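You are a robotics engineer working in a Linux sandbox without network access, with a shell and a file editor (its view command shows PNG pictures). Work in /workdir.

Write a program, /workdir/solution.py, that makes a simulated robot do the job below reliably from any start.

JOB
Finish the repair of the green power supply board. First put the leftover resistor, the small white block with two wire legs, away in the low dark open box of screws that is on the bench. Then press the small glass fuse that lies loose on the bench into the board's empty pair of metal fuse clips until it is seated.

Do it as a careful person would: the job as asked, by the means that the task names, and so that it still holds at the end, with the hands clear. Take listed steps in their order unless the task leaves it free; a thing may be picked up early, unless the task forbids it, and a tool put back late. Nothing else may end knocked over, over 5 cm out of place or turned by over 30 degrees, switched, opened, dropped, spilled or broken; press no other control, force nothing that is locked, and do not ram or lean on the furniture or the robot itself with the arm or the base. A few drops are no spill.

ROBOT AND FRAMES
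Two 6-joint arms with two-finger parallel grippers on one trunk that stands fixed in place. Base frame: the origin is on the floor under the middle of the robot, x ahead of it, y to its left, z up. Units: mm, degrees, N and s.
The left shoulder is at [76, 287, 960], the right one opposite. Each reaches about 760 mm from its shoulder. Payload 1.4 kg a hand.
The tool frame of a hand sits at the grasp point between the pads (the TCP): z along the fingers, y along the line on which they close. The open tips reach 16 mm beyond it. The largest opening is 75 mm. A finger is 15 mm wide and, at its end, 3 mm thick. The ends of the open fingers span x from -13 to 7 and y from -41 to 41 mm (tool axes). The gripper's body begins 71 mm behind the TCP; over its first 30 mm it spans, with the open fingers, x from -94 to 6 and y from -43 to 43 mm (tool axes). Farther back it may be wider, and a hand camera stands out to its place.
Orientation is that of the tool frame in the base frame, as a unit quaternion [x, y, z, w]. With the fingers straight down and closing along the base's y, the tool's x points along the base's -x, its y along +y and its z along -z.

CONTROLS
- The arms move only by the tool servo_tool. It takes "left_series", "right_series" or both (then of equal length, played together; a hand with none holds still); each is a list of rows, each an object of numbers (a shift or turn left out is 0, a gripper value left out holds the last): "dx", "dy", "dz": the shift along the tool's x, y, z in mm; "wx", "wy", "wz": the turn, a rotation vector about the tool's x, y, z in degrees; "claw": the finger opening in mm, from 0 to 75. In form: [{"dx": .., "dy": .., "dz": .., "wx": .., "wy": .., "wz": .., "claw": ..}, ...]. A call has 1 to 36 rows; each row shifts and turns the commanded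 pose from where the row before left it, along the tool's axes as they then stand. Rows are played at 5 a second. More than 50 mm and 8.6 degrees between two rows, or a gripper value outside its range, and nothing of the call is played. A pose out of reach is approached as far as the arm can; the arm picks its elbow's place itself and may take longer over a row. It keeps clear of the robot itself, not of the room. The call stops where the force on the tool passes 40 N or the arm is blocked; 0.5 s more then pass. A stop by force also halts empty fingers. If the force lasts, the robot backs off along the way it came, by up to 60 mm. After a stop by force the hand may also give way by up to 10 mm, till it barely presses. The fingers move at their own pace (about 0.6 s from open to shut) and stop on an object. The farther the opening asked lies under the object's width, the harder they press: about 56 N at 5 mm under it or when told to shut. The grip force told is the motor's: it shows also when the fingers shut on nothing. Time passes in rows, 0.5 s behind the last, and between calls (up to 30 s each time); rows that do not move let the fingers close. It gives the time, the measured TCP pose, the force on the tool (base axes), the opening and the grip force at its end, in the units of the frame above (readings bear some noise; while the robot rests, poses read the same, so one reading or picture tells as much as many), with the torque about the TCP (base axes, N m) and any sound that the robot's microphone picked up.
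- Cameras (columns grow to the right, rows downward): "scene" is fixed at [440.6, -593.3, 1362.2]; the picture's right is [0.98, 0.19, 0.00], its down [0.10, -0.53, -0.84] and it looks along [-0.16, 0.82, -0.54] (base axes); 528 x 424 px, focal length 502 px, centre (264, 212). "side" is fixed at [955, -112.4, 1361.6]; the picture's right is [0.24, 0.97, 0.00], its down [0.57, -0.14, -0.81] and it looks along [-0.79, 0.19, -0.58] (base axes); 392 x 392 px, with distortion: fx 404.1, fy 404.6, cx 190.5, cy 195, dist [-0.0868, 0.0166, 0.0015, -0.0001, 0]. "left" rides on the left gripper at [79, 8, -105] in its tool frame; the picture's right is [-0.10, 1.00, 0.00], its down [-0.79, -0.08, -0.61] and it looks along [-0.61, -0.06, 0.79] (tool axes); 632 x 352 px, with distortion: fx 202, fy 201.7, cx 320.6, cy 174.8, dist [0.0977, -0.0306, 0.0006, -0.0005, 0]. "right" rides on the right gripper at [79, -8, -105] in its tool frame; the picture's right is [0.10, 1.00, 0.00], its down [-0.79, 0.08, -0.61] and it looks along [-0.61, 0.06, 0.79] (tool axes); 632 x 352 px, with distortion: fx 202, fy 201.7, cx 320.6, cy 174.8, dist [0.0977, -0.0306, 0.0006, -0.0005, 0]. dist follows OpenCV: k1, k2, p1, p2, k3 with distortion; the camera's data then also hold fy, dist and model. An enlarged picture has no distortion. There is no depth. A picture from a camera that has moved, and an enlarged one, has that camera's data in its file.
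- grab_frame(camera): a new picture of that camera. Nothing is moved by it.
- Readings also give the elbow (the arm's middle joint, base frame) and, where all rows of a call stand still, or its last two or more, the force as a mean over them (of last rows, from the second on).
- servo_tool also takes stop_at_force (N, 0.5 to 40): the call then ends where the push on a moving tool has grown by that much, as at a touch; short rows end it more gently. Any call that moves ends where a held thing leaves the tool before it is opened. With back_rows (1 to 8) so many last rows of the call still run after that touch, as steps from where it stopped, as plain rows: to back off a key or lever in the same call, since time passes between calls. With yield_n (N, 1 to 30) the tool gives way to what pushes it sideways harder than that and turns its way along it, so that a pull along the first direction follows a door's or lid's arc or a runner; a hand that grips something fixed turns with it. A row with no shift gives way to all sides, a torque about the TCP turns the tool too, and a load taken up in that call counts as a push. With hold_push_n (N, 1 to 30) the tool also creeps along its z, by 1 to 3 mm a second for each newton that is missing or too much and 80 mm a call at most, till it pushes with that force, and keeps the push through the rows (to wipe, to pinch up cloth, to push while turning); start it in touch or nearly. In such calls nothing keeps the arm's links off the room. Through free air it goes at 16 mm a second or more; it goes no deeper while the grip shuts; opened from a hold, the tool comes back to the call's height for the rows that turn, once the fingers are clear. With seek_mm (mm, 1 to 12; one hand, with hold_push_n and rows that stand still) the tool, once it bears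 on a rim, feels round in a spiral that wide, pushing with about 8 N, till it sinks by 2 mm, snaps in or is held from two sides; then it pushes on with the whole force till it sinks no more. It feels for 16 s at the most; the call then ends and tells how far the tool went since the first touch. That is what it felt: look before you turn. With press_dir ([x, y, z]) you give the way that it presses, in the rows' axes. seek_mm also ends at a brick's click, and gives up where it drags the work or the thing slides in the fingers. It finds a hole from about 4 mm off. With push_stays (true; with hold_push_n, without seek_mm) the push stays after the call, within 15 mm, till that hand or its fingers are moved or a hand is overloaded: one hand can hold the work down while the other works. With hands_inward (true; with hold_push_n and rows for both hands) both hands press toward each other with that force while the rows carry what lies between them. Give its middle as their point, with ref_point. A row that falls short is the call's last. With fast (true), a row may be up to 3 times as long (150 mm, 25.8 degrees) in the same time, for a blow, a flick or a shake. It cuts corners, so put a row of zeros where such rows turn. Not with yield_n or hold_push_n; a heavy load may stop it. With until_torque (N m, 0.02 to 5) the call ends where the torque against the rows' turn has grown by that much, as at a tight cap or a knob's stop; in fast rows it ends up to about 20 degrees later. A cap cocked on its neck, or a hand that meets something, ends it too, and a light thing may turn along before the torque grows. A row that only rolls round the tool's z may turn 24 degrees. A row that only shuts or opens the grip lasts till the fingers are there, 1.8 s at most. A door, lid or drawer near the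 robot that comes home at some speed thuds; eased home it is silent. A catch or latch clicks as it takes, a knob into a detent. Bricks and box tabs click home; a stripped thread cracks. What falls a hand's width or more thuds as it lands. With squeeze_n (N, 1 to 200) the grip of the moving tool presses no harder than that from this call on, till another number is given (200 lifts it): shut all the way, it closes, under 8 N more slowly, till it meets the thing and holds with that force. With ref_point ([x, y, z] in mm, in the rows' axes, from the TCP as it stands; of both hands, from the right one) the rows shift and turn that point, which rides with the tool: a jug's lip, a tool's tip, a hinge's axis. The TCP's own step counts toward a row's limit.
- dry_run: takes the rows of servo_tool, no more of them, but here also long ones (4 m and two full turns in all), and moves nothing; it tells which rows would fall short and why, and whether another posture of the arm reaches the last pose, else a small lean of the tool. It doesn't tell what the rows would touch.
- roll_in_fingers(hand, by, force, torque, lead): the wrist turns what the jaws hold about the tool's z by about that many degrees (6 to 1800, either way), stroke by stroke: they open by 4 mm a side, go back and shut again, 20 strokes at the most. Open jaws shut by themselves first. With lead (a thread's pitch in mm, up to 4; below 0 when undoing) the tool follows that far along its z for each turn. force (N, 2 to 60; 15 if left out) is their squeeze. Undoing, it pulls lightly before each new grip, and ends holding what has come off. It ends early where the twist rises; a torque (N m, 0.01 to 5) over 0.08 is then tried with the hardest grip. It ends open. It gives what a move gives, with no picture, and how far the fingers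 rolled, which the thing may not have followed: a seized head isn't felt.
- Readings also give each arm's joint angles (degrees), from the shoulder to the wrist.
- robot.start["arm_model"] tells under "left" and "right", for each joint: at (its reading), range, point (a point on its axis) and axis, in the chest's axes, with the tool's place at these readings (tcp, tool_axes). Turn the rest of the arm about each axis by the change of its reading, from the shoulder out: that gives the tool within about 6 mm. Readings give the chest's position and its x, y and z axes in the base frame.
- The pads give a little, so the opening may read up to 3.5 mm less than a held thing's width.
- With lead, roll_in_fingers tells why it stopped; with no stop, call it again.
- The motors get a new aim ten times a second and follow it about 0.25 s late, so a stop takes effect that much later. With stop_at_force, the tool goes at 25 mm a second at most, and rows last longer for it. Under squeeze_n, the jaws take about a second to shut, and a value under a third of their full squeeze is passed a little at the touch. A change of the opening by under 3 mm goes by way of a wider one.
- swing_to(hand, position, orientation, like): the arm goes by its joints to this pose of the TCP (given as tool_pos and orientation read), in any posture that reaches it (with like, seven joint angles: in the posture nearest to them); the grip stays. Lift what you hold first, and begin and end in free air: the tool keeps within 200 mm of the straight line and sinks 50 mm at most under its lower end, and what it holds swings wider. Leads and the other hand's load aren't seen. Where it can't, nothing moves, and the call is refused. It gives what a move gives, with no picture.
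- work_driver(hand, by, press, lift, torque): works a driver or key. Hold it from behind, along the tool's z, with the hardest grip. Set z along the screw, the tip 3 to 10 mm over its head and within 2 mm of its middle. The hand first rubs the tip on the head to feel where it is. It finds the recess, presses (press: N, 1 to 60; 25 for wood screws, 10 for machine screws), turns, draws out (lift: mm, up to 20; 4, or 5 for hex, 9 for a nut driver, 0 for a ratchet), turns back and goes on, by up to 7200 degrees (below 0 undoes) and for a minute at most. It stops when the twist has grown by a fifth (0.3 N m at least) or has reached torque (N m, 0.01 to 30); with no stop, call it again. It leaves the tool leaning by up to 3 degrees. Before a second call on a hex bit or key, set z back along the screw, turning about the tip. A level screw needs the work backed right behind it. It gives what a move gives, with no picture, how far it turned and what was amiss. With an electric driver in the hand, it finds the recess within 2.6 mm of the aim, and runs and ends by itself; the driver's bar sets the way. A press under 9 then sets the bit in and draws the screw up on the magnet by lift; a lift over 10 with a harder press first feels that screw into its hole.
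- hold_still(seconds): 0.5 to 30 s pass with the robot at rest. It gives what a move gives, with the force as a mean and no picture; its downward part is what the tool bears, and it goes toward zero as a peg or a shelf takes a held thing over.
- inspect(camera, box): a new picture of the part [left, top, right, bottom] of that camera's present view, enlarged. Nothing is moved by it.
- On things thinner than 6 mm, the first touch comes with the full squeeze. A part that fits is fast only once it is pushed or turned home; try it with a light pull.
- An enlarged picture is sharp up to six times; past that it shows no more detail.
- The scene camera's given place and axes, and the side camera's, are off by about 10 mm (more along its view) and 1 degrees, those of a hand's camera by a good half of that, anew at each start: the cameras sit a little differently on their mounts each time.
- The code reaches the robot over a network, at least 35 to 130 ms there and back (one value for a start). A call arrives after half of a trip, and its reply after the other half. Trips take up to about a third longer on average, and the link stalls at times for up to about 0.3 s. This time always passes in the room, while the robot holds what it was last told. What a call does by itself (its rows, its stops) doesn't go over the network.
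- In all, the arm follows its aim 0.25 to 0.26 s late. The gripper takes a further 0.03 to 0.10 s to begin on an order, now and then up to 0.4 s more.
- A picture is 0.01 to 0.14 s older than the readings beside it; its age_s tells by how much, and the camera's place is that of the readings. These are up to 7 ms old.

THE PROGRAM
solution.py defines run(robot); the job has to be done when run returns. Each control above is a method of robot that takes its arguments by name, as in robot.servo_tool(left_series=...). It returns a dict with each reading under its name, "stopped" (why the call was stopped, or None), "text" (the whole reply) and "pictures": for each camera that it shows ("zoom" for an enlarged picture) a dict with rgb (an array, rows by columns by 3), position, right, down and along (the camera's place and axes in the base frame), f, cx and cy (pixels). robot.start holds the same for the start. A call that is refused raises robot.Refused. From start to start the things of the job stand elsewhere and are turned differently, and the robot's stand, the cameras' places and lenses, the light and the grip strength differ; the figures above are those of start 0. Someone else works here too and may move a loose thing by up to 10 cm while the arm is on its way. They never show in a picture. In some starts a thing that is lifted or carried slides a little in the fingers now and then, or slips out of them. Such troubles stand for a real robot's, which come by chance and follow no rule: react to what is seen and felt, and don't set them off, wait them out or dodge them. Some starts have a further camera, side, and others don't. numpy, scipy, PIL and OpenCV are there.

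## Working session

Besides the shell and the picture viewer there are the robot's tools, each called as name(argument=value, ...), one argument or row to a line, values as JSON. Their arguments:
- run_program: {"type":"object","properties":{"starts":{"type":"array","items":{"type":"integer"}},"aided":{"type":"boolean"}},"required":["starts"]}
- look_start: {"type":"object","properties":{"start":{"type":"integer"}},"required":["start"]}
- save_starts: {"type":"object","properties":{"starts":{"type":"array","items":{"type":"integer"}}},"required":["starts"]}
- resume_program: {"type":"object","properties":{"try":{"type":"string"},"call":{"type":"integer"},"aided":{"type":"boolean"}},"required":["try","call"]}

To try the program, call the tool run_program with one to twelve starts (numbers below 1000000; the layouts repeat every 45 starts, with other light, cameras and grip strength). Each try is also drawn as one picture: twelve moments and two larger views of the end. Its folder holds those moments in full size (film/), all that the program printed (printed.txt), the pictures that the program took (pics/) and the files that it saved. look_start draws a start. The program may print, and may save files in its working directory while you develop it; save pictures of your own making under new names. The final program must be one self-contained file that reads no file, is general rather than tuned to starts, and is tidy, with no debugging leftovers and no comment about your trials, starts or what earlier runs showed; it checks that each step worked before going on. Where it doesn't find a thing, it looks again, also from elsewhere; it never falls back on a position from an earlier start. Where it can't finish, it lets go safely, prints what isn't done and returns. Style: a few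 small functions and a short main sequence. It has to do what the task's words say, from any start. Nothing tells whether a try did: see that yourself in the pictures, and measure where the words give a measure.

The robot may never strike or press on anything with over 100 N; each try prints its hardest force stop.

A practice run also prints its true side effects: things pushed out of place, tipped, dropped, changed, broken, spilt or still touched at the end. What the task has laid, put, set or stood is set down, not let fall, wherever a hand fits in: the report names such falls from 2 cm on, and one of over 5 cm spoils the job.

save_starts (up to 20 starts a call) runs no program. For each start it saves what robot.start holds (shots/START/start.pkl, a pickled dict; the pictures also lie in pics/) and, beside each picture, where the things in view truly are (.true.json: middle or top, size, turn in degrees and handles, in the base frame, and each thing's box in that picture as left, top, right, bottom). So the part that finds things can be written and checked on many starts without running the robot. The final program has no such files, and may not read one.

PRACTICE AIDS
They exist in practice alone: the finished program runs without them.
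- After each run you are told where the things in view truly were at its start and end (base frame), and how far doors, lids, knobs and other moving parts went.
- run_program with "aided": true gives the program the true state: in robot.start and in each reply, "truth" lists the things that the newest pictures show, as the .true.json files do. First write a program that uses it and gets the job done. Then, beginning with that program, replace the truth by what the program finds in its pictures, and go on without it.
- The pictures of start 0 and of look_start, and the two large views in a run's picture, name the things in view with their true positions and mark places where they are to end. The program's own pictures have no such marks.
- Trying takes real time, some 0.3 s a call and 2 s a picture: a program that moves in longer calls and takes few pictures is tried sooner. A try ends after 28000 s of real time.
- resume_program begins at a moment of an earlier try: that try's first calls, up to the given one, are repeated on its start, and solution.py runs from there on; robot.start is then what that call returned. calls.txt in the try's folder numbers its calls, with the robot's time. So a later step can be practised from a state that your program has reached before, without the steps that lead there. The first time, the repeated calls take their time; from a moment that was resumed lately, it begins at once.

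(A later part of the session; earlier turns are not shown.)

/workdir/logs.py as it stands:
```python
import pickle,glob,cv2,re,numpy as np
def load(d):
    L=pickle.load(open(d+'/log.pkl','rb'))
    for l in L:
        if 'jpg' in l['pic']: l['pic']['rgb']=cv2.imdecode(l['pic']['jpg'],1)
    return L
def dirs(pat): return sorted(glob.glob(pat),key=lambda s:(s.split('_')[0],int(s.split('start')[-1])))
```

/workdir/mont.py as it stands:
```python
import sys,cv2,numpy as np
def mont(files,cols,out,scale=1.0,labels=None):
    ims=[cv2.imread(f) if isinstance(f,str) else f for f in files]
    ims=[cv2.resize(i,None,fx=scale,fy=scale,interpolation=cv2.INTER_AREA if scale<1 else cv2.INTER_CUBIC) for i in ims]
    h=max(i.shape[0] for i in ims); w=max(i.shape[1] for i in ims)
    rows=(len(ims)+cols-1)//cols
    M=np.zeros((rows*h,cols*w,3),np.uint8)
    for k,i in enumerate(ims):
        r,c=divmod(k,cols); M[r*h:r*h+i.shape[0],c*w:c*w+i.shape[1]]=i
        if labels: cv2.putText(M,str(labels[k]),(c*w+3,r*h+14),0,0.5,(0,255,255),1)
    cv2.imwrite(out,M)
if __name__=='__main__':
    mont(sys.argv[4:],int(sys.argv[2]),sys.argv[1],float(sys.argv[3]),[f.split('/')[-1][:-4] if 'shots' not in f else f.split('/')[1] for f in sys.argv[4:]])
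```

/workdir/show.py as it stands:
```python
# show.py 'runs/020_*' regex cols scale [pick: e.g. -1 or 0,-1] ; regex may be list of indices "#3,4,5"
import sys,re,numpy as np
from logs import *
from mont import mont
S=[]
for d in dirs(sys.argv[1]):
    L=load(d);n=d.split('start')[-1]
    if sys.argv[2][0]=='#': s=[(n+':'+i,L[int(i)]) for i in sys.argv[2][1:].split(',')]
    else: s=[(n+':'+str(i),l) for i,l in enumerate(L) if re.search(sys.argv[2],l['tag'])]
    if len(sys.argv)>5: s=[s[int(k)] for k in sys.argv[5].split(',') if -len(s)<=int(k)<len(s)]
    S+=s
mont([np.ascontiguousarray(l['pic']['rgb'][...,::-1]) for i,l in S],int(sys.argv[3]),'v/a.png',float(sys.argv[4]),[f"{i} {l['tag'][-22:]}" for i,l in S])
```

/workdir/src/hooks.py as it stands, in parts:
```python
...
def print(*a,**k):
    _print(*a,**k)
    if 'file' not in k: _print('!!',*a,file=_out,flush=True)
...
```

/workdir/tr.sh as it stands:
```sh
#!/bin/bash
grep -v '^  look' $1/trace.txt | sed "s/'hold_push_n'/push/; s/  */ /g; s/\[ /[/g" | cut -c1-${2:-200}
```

View /workdir/v/a.png

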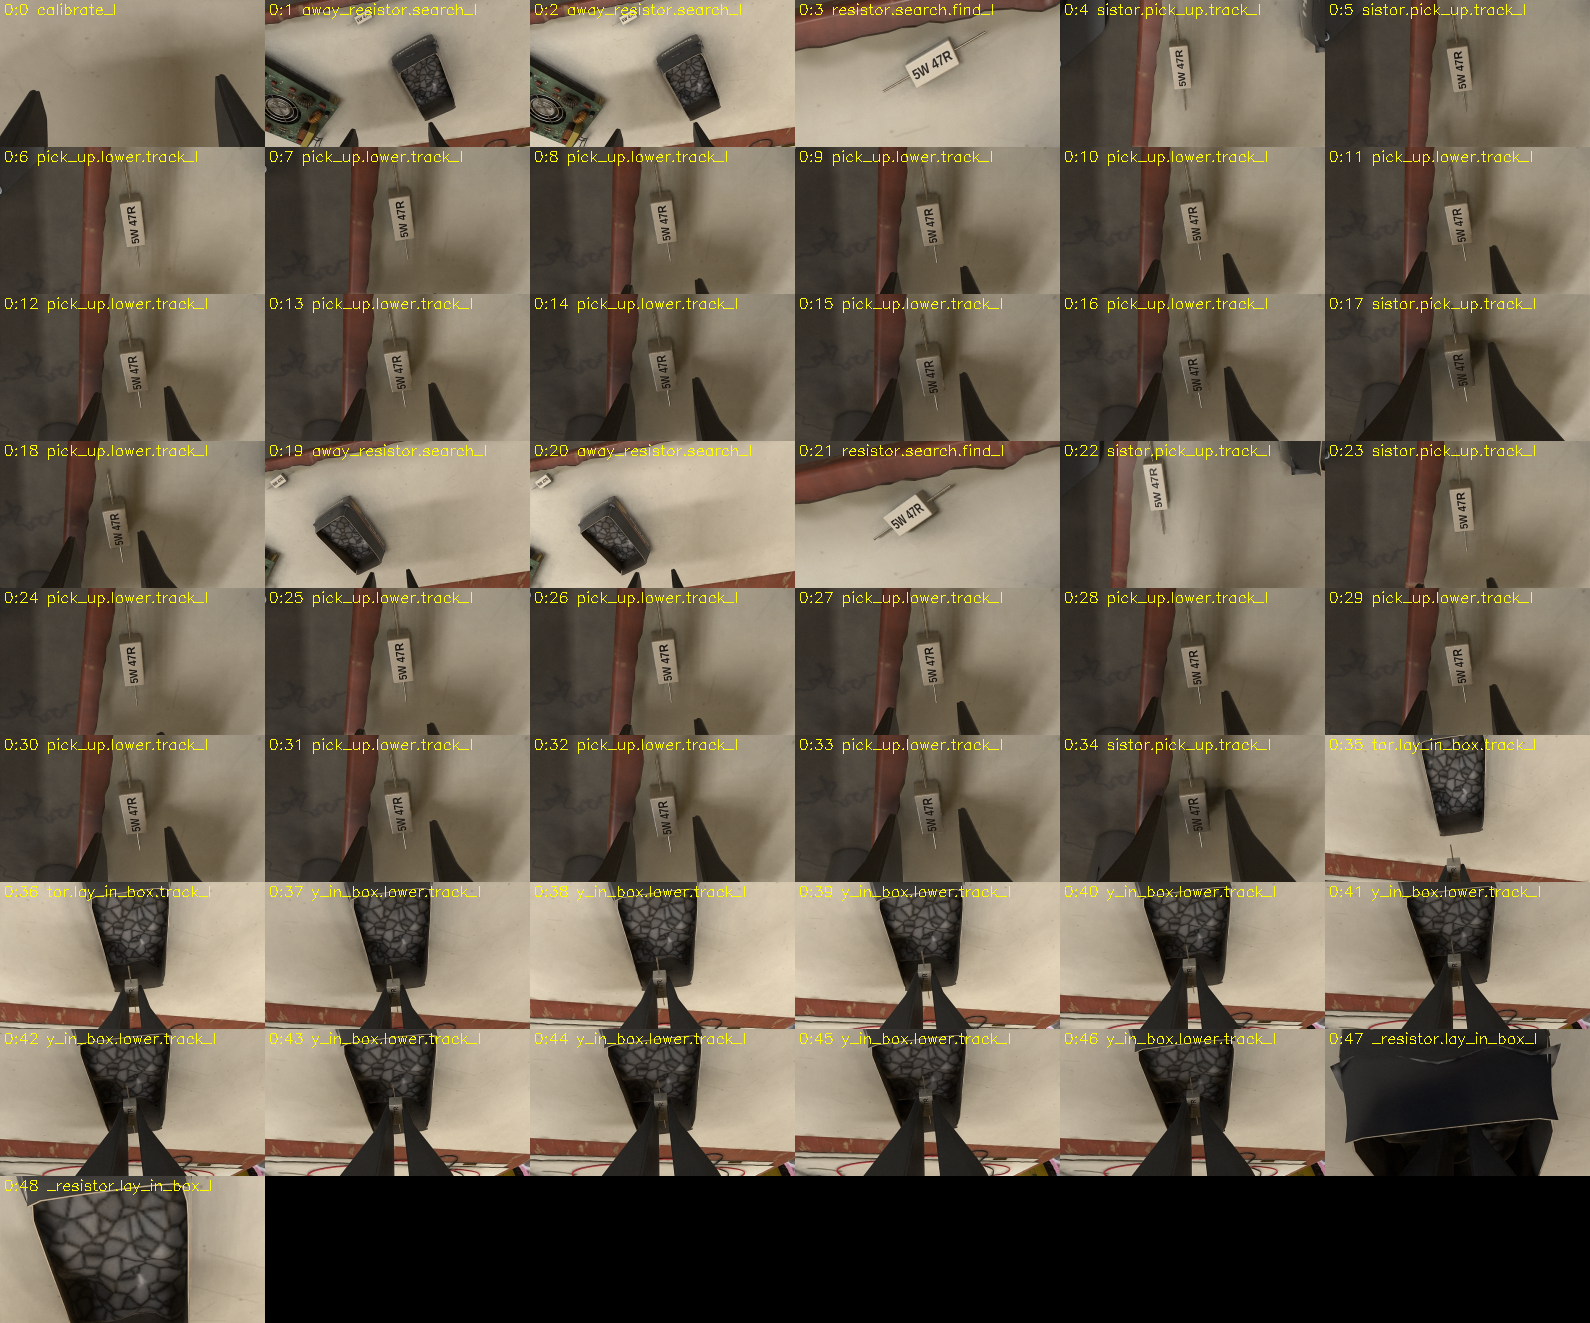

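```bash
cd /workdir; ./tr.sh runs/020_start0 170 | sed -n '86,200p' | grep -v "pick_up.lower" | sed 's/put_away_resistor.//; s/seat_fuse.//' | cut -c1-160
```

```text
t51.2 l pick_up.lift.shift d [0. 0. 25.2] got [-2.1 2.5 10.7] tip [344.7 151.3 789.1] F [-0.9 0.7 -2.5] w 8.7 
t52.0 l pick_up.lift.shift d [0. 0. 14.5] got [1.7 -0.8 15.3] tip [346.5 150.4 804.4] F [-0.3 0.4 -2.6] w 8.7 
t53.4 l lay_in_box.lift.shift d [0. 0. 85.6] got [-2.2 0.7 85.1] tip [344.3 151.2 889.5] F [-1. 0.2 -3.4] w 8.7 
t56.4 l lay_in_box.go.travel d [119.2 72.6 29.7] got [118.4 69.8 38.5] tip [461.9 217.2 927.9] F [-6.8 2.8 -2.6] w 8.7 
 #35 BOX 0.67 [459.3 220.3 835.6] yaw 23.4 moved [-6.3 -1.2 -2.6] tool [34. 5.2 104.5]
t57.6 l lay_in_box.go.travel d [-5.7 1.1 -56.7] got [-2.6 2.3 -54.2] tip [459.4 220.1 874. ] F [4.6 -2.3 2.3] w 8.7 
 #36 BOX 0.55 [458.4 223.7 835.5] yaw 22.8 moved [-0.9 3.4 -0.1] tool [16.4 3.4 53.2]
 #37 BOX 0.57 [458.9 223.6 835.1] yaw 22.8 moved [0.5 -0.2 -0.4] tool [16. 3.1 53.5]
t58.6 l lay_in_box.lower.shift d [-2. 1. -10.7] got [-1.8 0.5 -9.6] tip [457.3 220.9 864. ] F [0.7 -1.5 2.3] w 8.7 
 #38 BOX 0.54 [459.9 225.3 833.4] yaw 22.3 moved [1. 1.8 -1.7] tool [11.2 2.7 46.8]
t59.5 l lay_in_box.lower.shift d [-0.3 1.5 -8.7] got [-0.3 1.1 -9.1] tip [457. 222.4 855.1] F [-1.1 0.2 1.8] w 8.7 
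 #39 BOX 0.55 [461.1 225.6 834. ] yaw 23.6 moved [1.1 0.3 0.6] tool [7.9 1. 37.8]
t60.4 l lay_in_box.lower.shift d [0.5 0.8 -6.3] got [1.1 -0.2 -6.2] tip [458.2 222.6 849. ] F [0. -1.8 2.6] w 8.7 
 #40 BOX 0.53 [461.7 226.8 833.8] yaw 22.0 moved [0.7 1.2 -0.2] tool [6.3 2.5 32. ]
t61.3 l lay_in_box.lower.shift d [0.2 1.7 -4.8] got [-0.6 0.8 -4.6] tip [457.6 223.4 844.5] F [-0.4 -1. 1.2] w 8.7 
 #41 BOX 0.54 [459.2 225.9 836.3] yaw 22.3 moved [-2.6 -0.9 2.5] tool [6.9 1.7 24.8]
t62.2 l lay_in_box.lower.shift d [-1. 0.6 -3.1] got [-0.1 0.5 -3.2] tip [457.5 223.9 841.6] F [-0.3 -1.2 3.3] w 8.7 
 #42 BOX 0.53 [459.6 226.2 835.6] yaw 22.0 moved [0.4 0.2 -0.7] tool [6.3 0.7 22.5]
t63.2 l lay_in_box.lower.shift d [-0.8 0.1 -3. ] got [0.2 0.5 -2.9] tip [457.9 225. 838.8] F [-0.4 0.1 2. ] w 8.7 
 #43 BOX 0.53 [459.3 226.8 835.1] yaw 22.7 moved [-0.3 0.6 -0.5] tool [6.1 0.6 20.1]
t64.1 l lay_in_box.lower.shift d [-1. -0.1 -3. ] got [-1. -0.1 -4. ] tip [456.8 225.3 834.8] F [1. -0.2 2.1] w 8.7 
 #44 BOX 0.52 [459.3 226.4 836. ] yaw 21.5 moved [0. -0.3 0.9] tool [4.2 -0.5 15.8]
t65.0 l lay_in_box.lower.shift d [-0.3 -0.5 -3. ] got [-1.3 -1.1 -3. ] tip [455.4 224.7 832.1] F [-1.8 0.9 2. ] w 8.7 
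 #45 BOX 0.53 [456.3 223.7 834.9] yaw 22.6 moved [-3. -2.8 -1.1] tool [6.1 -1.6 13.7]
t66.0 l lay_in_box.lower.shift d [-1.4 -1.7 -3. ] got [-0.4 -0.2 -3. ] tip [455.1 224.8 829.5] F [0.8 0.2 1.5] w 8.7 
 #46 BOX 0.54 [455.3 223.5 835.2] yaw 22.2 moved [-1. -0.2 0.2] tool [5.9 -1.4 10.6]
t70.7 l lay_in_box.press d [0. 0. 0.] got [0.4 -0.2 -47.3] tip [455.6 224.7 782.4] F [1.1 0.7 4.9] w 8.7 {push: 3} 
t72.3 l lay_in_box.grip d [0. 0. 0.] got [-1. 1.6 -0.3] tip [454.7 226.7 782.2] F [0.3 0.7 5.8] w 17.5 
t73.7 l lay_in_box.lift.shift d [0. 0. 83.] got [-5.5 0.7 63.5] tip [448.7 227.4 845.8] F [-0.5 -1. -2.8] w 17.7 
t74.4 l lay_in_box.lift.shift d [0. 0. 19.4] got [1.4 0.7 19.5] tip [450.1 228.2 865.3] F [-4.7 1.2 -1.9] w 17.7 
t75.8 l park.lift.shift d [0. 0. 84.8] got [0.7 0.4 89.1] tip [451. 228.2 954.3] F [-6.2 1.9 -3.6] w 17.7 
t78.3 l park.go.travel d [-196.9 170.8 44.6] got [-192.7 170. 47.9] tip [254.3 399.2 1003.3] F [4.3 -0.1 1.7] w 17.7 
t80.2 r calibrate.go.travel d [160.4 -30.4 -115.4] got [157.7 -32.4 -111.9] tip [407.4 -432. 888.4] F [-5.9 1.6 -1. ] w 55.1 
 #49 FINGER 0.88 [416.9 -429.1 880.9] yaw -179.3 moved [9.4 2.8 -7.6] tool [-2.4 2.8 23.7]
 #49 FINGER 0.88 [416.8 -429.1 881. ] yaw -179.4 moved [-0.1 -0. 0.1] tool [-2.3 2.8 23.6]
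t81.6 r calibrate.lift.shift d [0. 0. 61.5] got [2.2 -0.3 60.2] tip [409.9 -432.2 948.7] F [-3.2 1. -0.8] w 55.1 
t84.2 r search.go.travel d [-22.5 322.1 22.2] got [-19. 325.6 19.2] tip [393. -106.4 967.2] F [2.7 0.4 -0.2] w 55.1 
 #51 BOARD 29 [508.1 -49.3 821.9] yaw 37.5 tip [-119.1 22.5 151.6] tilts [-3.7 -4.2 -37.2]
 #53 FUSE 0.48 [449. -173.5 780.5] yaw 85.8 moved [1. 5.5 -2.1] tool [-21.4 -69.3 208.4]
t88.0 r pick_up.go.travel d [51.9 -66.4 -76.1] got [51.9 -68.5 -74.2] tip [449.3 -175.7 892.5] F [-1.1 0.3 -0.6] w 20.1 
 #54 FUSE 0.49 [444.5 -182.7 791.9] yaw 88.4 moved [-4.5 -9.2 11.3] tool [47.4 4.9 108.2]
t89.2 r pick_up.go.travel d [-2.9 -0.8 -54.8] got [-0.8 0.5 -48. ] tip [446.8 -175.8 844.3] F [-1.4 -0.9 0.7] w 20.1 
 #55 FUSE 0.45 [442.3 -184.1 791.6] yaw 89.2 moved [-2. -6.8 9. ] tool [31.2 1. 63.7]
 #56 FUSE 0.48 [442.4 -183.6 790.9] yaw 89.0 moved [1.1 -6.1 8.3] tool [30.9 0.9 64.5]
 #57 FUSE 0.53 [442.4 -183.5 789.1] yaw 88.3 moved [0.8 -6.1 6.5] tool [26.1 -1.8 56. ]
 #58 FUSE 0.47 [441.9 -184.3 789.5] yaw 88.4 moved [0.1 -5.9 6.9] tool [22.1 -1.9 46.1]
 #59 FUSE 0.44 [442.2 -186.2 791.1] yaw 89.2 moved [1. -8. 8.5] tool [20.5 -1.2 37.6]
 #60 FUSE 0.42 [442.5 -189.7 794.1] yaw 88.0 moved [1.1 -11.2 11.5] tool [20.1 -2.4 27.8]
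 #61 FUSE 0.42 [441.8 -186.9 791.2] yaw 88.0 moved [0.4 -8.4 8.6] tool [16.5 -1.1 27.5]
 #62 BARE_FUSE 0.45 [441.9 -190.2 793.9] yaw 88.0 moved [1. -12. 11.3] tool [17.4 -1.6 20.3]
 #63 BARE_FUSE 0.46 [441.9 -189.7 793.6] yaw 88.0 moved [1.2 -11.4 11. ] tool [16.9 -0.8 18.7]
 #64 BARE_FUSE 0.47 [441.8 -188.3 791.9] yaw 87.0 moved [1.2 -10.3 9.3] tool [15. -0. 17.]
 #65 BARE_FUSE 0.43 [440.9 -182. 787. ] yaw 88.3 moved [0.2 -4. 4.4] tool [9.6 -0.8 20.3]
 #66 BARE_FUSE 0.43 [440.9 -181.7 787.2] yaw 87.1 moved [0.5 -4.8 4.6] tool [8.7 -0.7 17.7]
t100.8 r pick_up.press d [0. 0. 0.] got [1.5 0.8 -8. ] tip [441.8 -179.8 781.3] F [1.6 -0.9 5.2] w 19.9 {push: 3} 
 #67 BARE_FUSE 0.41 [438.7 -173.8 780.9] yaw 98.5 moved [-1.6 2.4 -1.7] tool [1.5 2.9 18.3]
t103.1 r pick_up.grip d [0. 0. 0.] got [6.8 1.3 -0.3] tip [448.8 -178.5 780.9] F [-1.5 0.3 4.8] w 4.2 {'squeeze_n': 20} 
t104.0 r pick_up.lift.shift d [0. 0. 25.4] got [-11.9 -3. 7.4] tip [435.9 -181.8 788.4] F [3.3 1.1 -3.8] w 4.2 
t104.8 r pick_up.lift.shift d [0. 0. 17.9] got [2. -0.2 18.1] tip [437.9 -181.9 806.5] F [-0.5 -0.1 -1.8] w 4.2 
 #68 BARE_FUSE 0.29 [436.1 -180.9 807.9] yaw 97.2 moved [-1.5 -0.9 -0.8] tool [5.4 1.4 14.8]
t106.3 r lay_in_clips.lift.shift d [0. 0. 83.8] got [-0.6 -0.1 83.4] tip [436.7 -182.1 889.6] F [-3.6 -0.7 -2.1] w 4.2 
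t108.2 r lay_in_clips.go.travel d [67.6 129.4 14.8] got [68. 129. 28.7] tip [505.5 -51.7 918.1] F [-11.3 -6.4 -3.6] w 4.2 
 #69 BOARD 28 [501.6 -42.9 818.9] yaw 37.4 tip [3. -9.7 98.9] tilts [0.5 -18.5 0.4] fuse [3. -8.5 101.4] [10.2 0. ]
t109.4 r lay_in_clips.go.travel d [-4.8 6.4 -51.6] got [-1.8 6.3 -46.7] tip [503. -45.1 871.2] F [1.6 0.3 2.6] w 4.2 
 #70 BOARD 27 [499.1 -43.1 818.4] yaw 37.4 tip [4.7 -4.2 52.5] tilts [0.3 -17.1 -0.4] fuse [4.8 -2.9 55. ] [9.5 -1.4]
 #71 BOARD 28 [499. -43.2 818.6] yaw 37.4 tip [4.7 -4.2 52.3] tilts [0.4 -17.1 -0.4] fuse [4.8 -3. 54.8] [9.5 -1.4]
t110.4 r lay_in_clips.lower.shift d [-3.4 -0.3 -7.5] got [-5. -1.1 -16.4] tip [497.6 -46.2 854.8] F [6. 2.2 1.5] w 4.2 
 #72 BOARD 26 [498.4 -43.7 819. ] yaw 37.4 tip [-0.5 -1.5 35.4] tilts [0.6 -15.9 -0.3] fuse [-0.4 -0.2 37.9] [9.6 -2.5]
t111.3 r lay_in_clips.lower.shift d [0.1 0.2 -3.2] got [-0.7 0.3 -3.4] tip [496.5 -45.8 851. ] F [-4.3 -3.5 0.4] w 4.2 
 #73 BOARD 26 [498. -43.6 818.9] yaw 37.4 tip [-0.8 -0.8 32. ] tilts [0.6 -15.9 -0.4] fuse [-0.6 0.4 34.5] [9.5 -2.5]
t112.2 r lay_in_clips.lower.shift d [0.5 0. -3. ] got [2. 0.5 0.4] tip [498.4 -44.9 851.2] F [2.6 0.5 1.7] w 4.2 
 #74 BOARD 27 [498.1 -43.6 819. ] yaw 37.4 tip [1.3 -1.1 32. ] tilts [0.6 -16.3 -0.3] fuse [1.4 0.1 34.6] [9.6 -2.1]
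t113.1 r lay_in_clips.lower.shift d [-0.6 -0.6 -3. ] got [-0.4 -1.3 -4.6] tip [497.8 -45.8 846.5] F [8.2 3.7 1.2] w 4.2 
 #75 BOARD 26 [498.2 -44.4 818.8] yaw 37.4 tip [0.2 -0.9 27.3] tilts [0.6 -16.2 -0.3] fuse [0.3 0.4 29.9] [9.6 -2.3]
t114.0 r lay_in_clips.lower.shift d [-0. -0.3 -3. ] got [-0.4 0.1 -2.6] tip [497.2 -45.5 843.6] F [4. 2.3 0.5] w 4.2 
 #76 BOARD 26 [497.9 -44.3 818.8] yaw 37.4 tip [-0.1 -0.8 24.4] tilts [0.6 -16.2 -0.3] fuse [0.1 0.4 26.9] [9.6 -2.2]
t114.9 r lay_in_clips.lower.shift d [0.1 -0.2 -3. ] got [0.3 -0.2 -2.8] tip [497.5 -45.8 840.4] F [3.3 1.5 1.2] w 4.2 
 #77 BOARD 23 [497.9 -44.3 819.1] yaw 37.4 tip [0.1 -0.8 21.2] tilts [0.6 -16.3 -0.3] fuse [0.2 0.4 23.7] [9.6 -2.2]
 #78 BARE_FUSE 0.30 [497.2 -43.6 843.7] yaw 45.7 moved [0.7 0.5 1.1] tool [5. 1.3 12.8]
 #79 BOARD 25 [497.8 -44.3 819. ] yaw 37.4 tip [0.1 -0.8 21.1] tilts [0.6 -16.3 -0.3] fuse [0.2 0.5 23.7] [9.6 -2.1]
t116.0 r lay_in_clips.lower.shift d [0.1 -0.3 -3.8] got [0.9 -0.5 -1.6] tip [498.3 -46. 838.5] F [-0.2 0. 1.5] w 4.2 
 #80 BOARD 23 [498. -44.9 818.8] yaw 37.3 tip [0.6 -0.9 19.6] tilts [0.5 -16.4 -0.3] fuse [0.7 0.4 22.1] [9.6 -2. ]
t116.9 r lay_in_clips.lower.shift d [-0.2 -0.4 -3.4] got [0.3 -0.3 -2.3] tip [498.4 -46. 836.1] F [4.7 2.7 1.4] w 4.2 
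 #81 BOARD 23 [498. -45.2 818.9] yaw 37.3 tip [0.7 -0.9 16.9] tilts [0.5 -16.5 -0.3] fuse [0.8 0.3 19.4] [9.6 -1.9]
t117.8 r lay_in_clips.lower.shift d [-0.3 -0.5 -3. ] got [-0.7 -0.3 -3.6] tip [497.6 -46.2 832.2] F [1.9 0.5 0.8] w 4.2 
 #82 BOARD 21 [497.7 -45.1 818.7] yaw 37.3 tip [-0.1 -0.8 13.2] tilts [0.5 -16.4 -0.3] fuse [0.1 0.4 15.8] [9.6 -2. ]
t118.7 r lay_in_clips.lower.shift d [0.1 -0.2 -3. ] got [0.3 -0.3 -2.3] tip [497.8 -46.4 829.6] F [2.8 1.3 0.9] w 4.2 
 #83 BOARD 20 [497.6 -45.5 818.9] yaw 37.3 tip [0. -0.7 10.3] tilts [0.5 -16.6 -0.3] fuse [0.1 0.5 12.8] [9.6 -1.9]
t119.5 r lay_in_clips.lower.shift d [0.1 -0.3 -3. ] got [1.2 0.3 0. ] tip [498.8 -45.9 829.2] F [0.6 0.1 1.8] w 4.2 
 #84 BOARD 20 [497.5 -45.3 818.7] yaw 37.3 tip [1. -0.9 10.3] tilts [0.4 -16.8 -0.3] fuse [1.1 0.3 12.8] [9.6 -1.7]
t120.4 r lay_in_clips.lower.shift d [-0.4 -0.6 -3. ] got [-0.7 -1. -4. ] tip [497.7 -46.7 825.1] F [0.1 0.3 1.4] w 4.2 
 #85 BOARD 20 [497.6 -45.9 818.7] yaw 37.3 tip [-0.2 -0.7 6.2] tilts [0.5 -16.6 -0.3] fuse [-0. 0.5 8.7] [9.6 -1.8]
t121.3 r lay_in_clips.lower.shift d [0.2 -0.2 -3. ] got [0.4 -0.2 -0.6] tip [498. -46.9 824.3] F [0. -0.2 1.6] w 4.2 
 #86 BOARD 20 [497.6 -46.1 818.5] yaw 37.2 tip [0.1 -0.4 5.3] tilts [0.6 -16.7 -0.3] fuse [0.2 0.9 7.8] [9.6 -1.7]
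 #87 BARE_FUSE 0.24 [493.4 -44. 824.4] yaw 44.6 moved [-3.4 1.5 -2. ] tool [8.5 4.5 14.9]
t123.1 r lay_in_clips.grip d [0. 0. 0.] got [0.6 -0.1 -1.8] tip [498.3 -46.6 822. ] F [0.7 1. 1. ] w 13.3 
t124.1 r lay_in_clips.lift.shift d [0. 0. 25.] got [-3.8 -2.1 11.1] tip [494.1 -48.9 833.1] F [-0.6 -0.3 -2.1] w 13.3 
t124.9 r lay_in_clips.lift.shift d [0. 0. 13.9] got [-0.7 0.1 11.4] tip [493.4 -48.9 844.5] F [-4.8 -2.2 -2.2] w 13.3 
t126.7 r press_home.grip d [0. 0. 0.] got [1.4 -0.3 3.1] tip [494.7 -48.6 847.9] F [2. 1.4 -1.8] w 0.0 
 #89 BOARD 26 [499. -45.5 819.7] yaw 37.3 tip [-3.7 0.1 28.4] tilts [0.7 -15.6 -0.3]
t127.6 r press_home.lower.shift d [1.8 1.3 -4.7] got [1.7 1. 1.5] tip [496.5 -47.4 849.4] F [-4.3 -2.3 -0.7] w 0.0 
 #90 BOARD 26 [498.8 -45.2 819.1] yaw 37.3 tip [-1.7 -0.3 30.3] tilts [0.6 -16. -0.3]
t128.5 r press_home.lower.shift d [0.7 0.8 -5.2] got [3.4 1.8 0.4] tip [499.8 -45.2 849.7] F [2.3 1.8 1.9] w 0.0 
 #91 BOARD 26 [498.6 -44.7 818.7] yaw 37.3 tip [2.3 -1.1 30.5] tilts [0.5 -16.9 -0.3]
t129.3 r press_home.lower.shift d [-1.5 -0.3 -5.3] got [-2.2 -1. -7.1] tip [497.4 -46. 842.3] F [2.7 1.6 1.9] w 0.0 
```

```bash
cd /workdir; ./tr.sh runs/020_start3 250 | grep -n -B7 -A3 '!!' | sed 's/put_away_resistor.//; s/seat_fuse.//' | cut -c1-170 | head -40; python show.py 'runs/020_start3' '_l$' 9 .28
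```

```text
94- #36 RESISTOR 0.26 [400.8 274.7 772.9] yaw 25.5 moved [10.1 4.1 -13.1] tool [-1.8 -1.2 33.5]
95-t51.6 l pick_up.lower.shift d [-3.6 -1.9 -3. ] got [-4.6 -1.7 -3.3] tip [383.9 267.8 784. ] F [0.7 -0.1 1.4] w 24.0 
96- #37 RESISTOR 0.18 [395. 270.9 777.1] yaw 25.3 moved [8.5 2.5 -8.9] tool [-1.8 -3. 25.2]
97-t54.4 l pick_up.press d [0. 0. 0.] got [0.5 -0.6 -1.9] tip [384.6 267.7 781.7] F [-2. 0.1 6.7] w 24.1 {push: 3} 
98- #38 RESISTOR 0.18 [396.8 271.2 774.3] yaw 24.4 moved [12.1 4.7 -11.7] tool [-2.4 -3. 26.3]
99-t55.3 l pick_up.lift.shift d [0. 0. 20.1] got [-8.7 0.4 3.6] tip [375.7 268.7 785.3] F [0.3 -0.6 -3.9] w 24.0 
100-t56.1 l pick_up.lift.shift d [0. 0. 16.4] got [3. -0.3 20.1] tip [379. 268.4 805.3] F [0.1 1.4 -2.4] w 24.0 
101:!!  the fingers do not get round the resistor
102-t57.6 l lift.shift d [0. 0. 104.7] got [-0.6 0. 103.7] tip [378.3 268.4 909. ] F [-1. 0.4 -3.7] w 24.0 
103-t59.9 l search.go.travel d [13.3 -229.5 60.7] got [15.5 -229.1 70.1] tip [392.6 40.3 979.3] F [-9. 7. -4.9] w 24.0 
104- #39 BOX 0.40 [588.9 263.9 807.3] yaw -9.8 moved [-3.1 1.9 -24.7] tool [-151.3 225.2 221. ]
--
205-t118.5 l lay_in_box.lower.shift d [-5.1 4.1 -7.6] got [-0.6 1.3 -0.2] tip [484.1 -37.6 859.2] F [2.5 -2.2 13.1] w 8.8 
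206- #86 BOX 0.47 [472.6 -30. 831.4] yaw 50.8 moved [-0.2 1.4 -1. ] tool [9.3 -27.6 29.2]
207-t119.4 l lay_in_box.lower.shift d [-4.7 4.1 -7.8] got [-1.1 0.2 -0. ] tip [482.9 -37.5 859.4] F [-0.3 1.3 13.5] w 8.8 
208- #87 BOX 0.49 [473.7 -25.6 833.4] yaw 51.1 moved [1.1 4.4 2. ] tool [14.2 -27.4 25.3]
209-t120.4 l lay_in_box.lower.shift d [-3.2 7.1 -7.3] got [0.5 2.5 0.3] tip [483.1 -35.8 859.7] F [1.6 -1.1 14.1] w 8.8 
210- #88 BOX 0.48 [474. -22.7 834.9] yaw 50.8 moved [0.3 2.8 1.5] tool [14.9 -27.5 23. ]
211-t121.9 l lay_in_box.lower.shift d [-3. 7.9 -7. ] got [6.7 -0.7 10.4] tip [489.8 -37.9 870.8] F [0.6 -0.5 0.5] w 8.8 STOP stopped in row 1 (left hand): the arm was blo
212:!!  stopped in row 1 (left hand): the arm was blocked (hand on something outside); the commanded pose is now the measured one
213-t122.8 l lift.shift d [0. 0. 39.2] got [-6.6 5.5 20. ] tip [482.6 -32. 890.1] F [-0.1 0.3 -3.9] w 8.8 stops so far: 1
214-t123.6 l lift.shift d [0. 0. 19.9] got [0.4 -0.1 20.2] tip [483. -32.1 910.3] F [-1.5 0.5 -3. ] w 8.8 stops so far: 1
215-t127.7 l search.go.travel d [2.9 258.8 64.3] got [2.8 255.4 71.6] tip [470. 226.3 977.3] F [-10. 0.5 -5.1] w 8.6 stops so far: 1
--
340-t212.4 r park.lift.shift d [0. 0. 54.2] got [0. -0.9 0.9] tip [452.6 56.1 896.7] F [1.6 2.2 -1.6] w 0.0 right hand out of reach, approached as far as the arm can: row
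341-t213.2 r park.lift.shift d [0. 0. 53.3] got [-3.1 -3.1 8.8] tip [449.5 53. 905.5] F [2. 2.9 -1. ] w 0.0 right hand out of reach, approached as far as the arm can: row
342-t214.0 r park.lift.shift d [0. 0. 44.5] got [1.9 1.6 6.2] tip [451.7 54.8 911.7] F [0.9 1.1 -1.4] w 0.0 right hand out of reach, approached as far as the arm can: row
343-t214.8 r park.lift.shift d [0. 0. 38.3] got [-4.8 -6.1 5.5] tip [446.7 48.6 917.2] F [5.7 7.7 0.4] w 0.0 right hand out of reach, approached as far as the arm can: ro
344-t215.6 r park.lift.shift d [0. 0. 32.8] got [2.4 2.4 13.4] tip [449.5 51.4 930.7] F [3.8 3.9 0.6] w 0.0 right hand out of reach, approached as far as the arm can: row
345-t216.6 r park.lift.shift d [0. 0. 19.3] got [-3.5 -3.2 -2. ] tip [445.8 47.9 928.6] F [5.2 5.7 0.1] w 0.0 right hand out of reach, approached as far as the arm can: r
346-t221.1 r park.go.travel d [-187.9 -446.4 70.1] got [-186.3 -449.3 75.1] tip [251.6 -402.9 1005. ] F [5.2 -0.7 3.5] w 0.0 stops so far: 1
347:!! Done.
```

View /workdir/v/a.png

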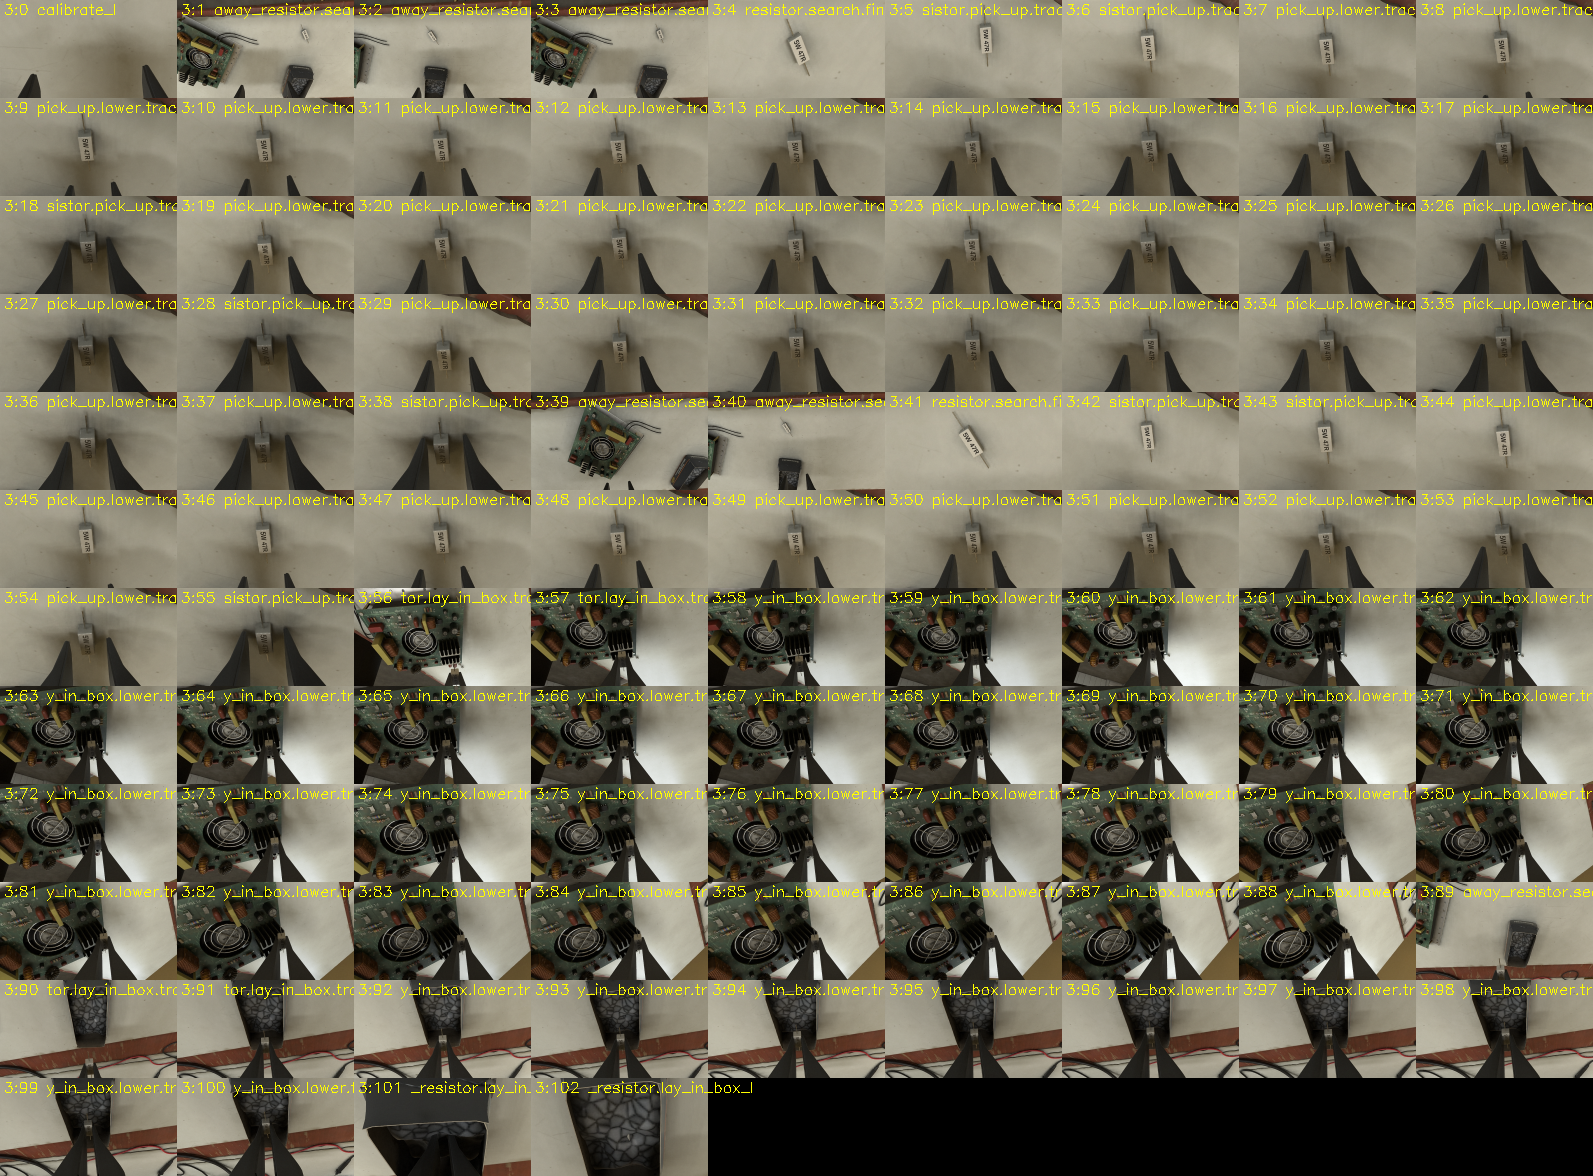

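```bash
cd /workdir; python - <<'E'
from logs import *
from mont import mont
A=load('runs/020_start0');B=load('runs/020_start3')
ims=[A[1],A[19],A[35],A[47],B[1],B[2],B[89],B[101]]
mont([np.ascontiguousarray(l['pic']['rgb'][...,::-1]) for l in ims],2,'v/a.png',1,[l['tag'] for l in ims])
for i in (1,2,39,40,89): print(i,[(round(float(f[4]),2),f[3][:3,3].round()) for f in B[i]['fits'] if f[4]>.35])
E
```

```text
1 [(0.46, array([533., 265., 823.])), (0.43, array([525., 271., 829.])), (0.45, array([537., 255., 826.])), (0.42, array([471.,  -9., 823.])), (0.51, array([486., -17., 823.])), (0.35, array([482., -50., 804.]))]
2 [(0.62, array([504., 273., 847.])), (0.47, array([511., 280., 820.])), (0.51, array([506., 274., 843.]))]
39 [(0.4, array([589., 264., 807.])), (0.39, array([583., 250., 808.])), (0.39, array([586., 251., 802.])), (0.44, array([545., 232., 803.])), (0.38, array([565., 235., 824.])), (0.37, array([556., 237., 830.])), (0.42, array([473., -10., 830.])), (0.55, array([484., -17., 822.])), (0.45, array([477., -15., 839.]))]
40 []
89 [(0.7, array([555., 267., 837.])), (0.43, array([531., 280., 824.])), (0.56, array([530., 264., 848.])), (0.36, array([471.,  49., 836.])), (0.37, array([470.,  50., 838.]))]
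```

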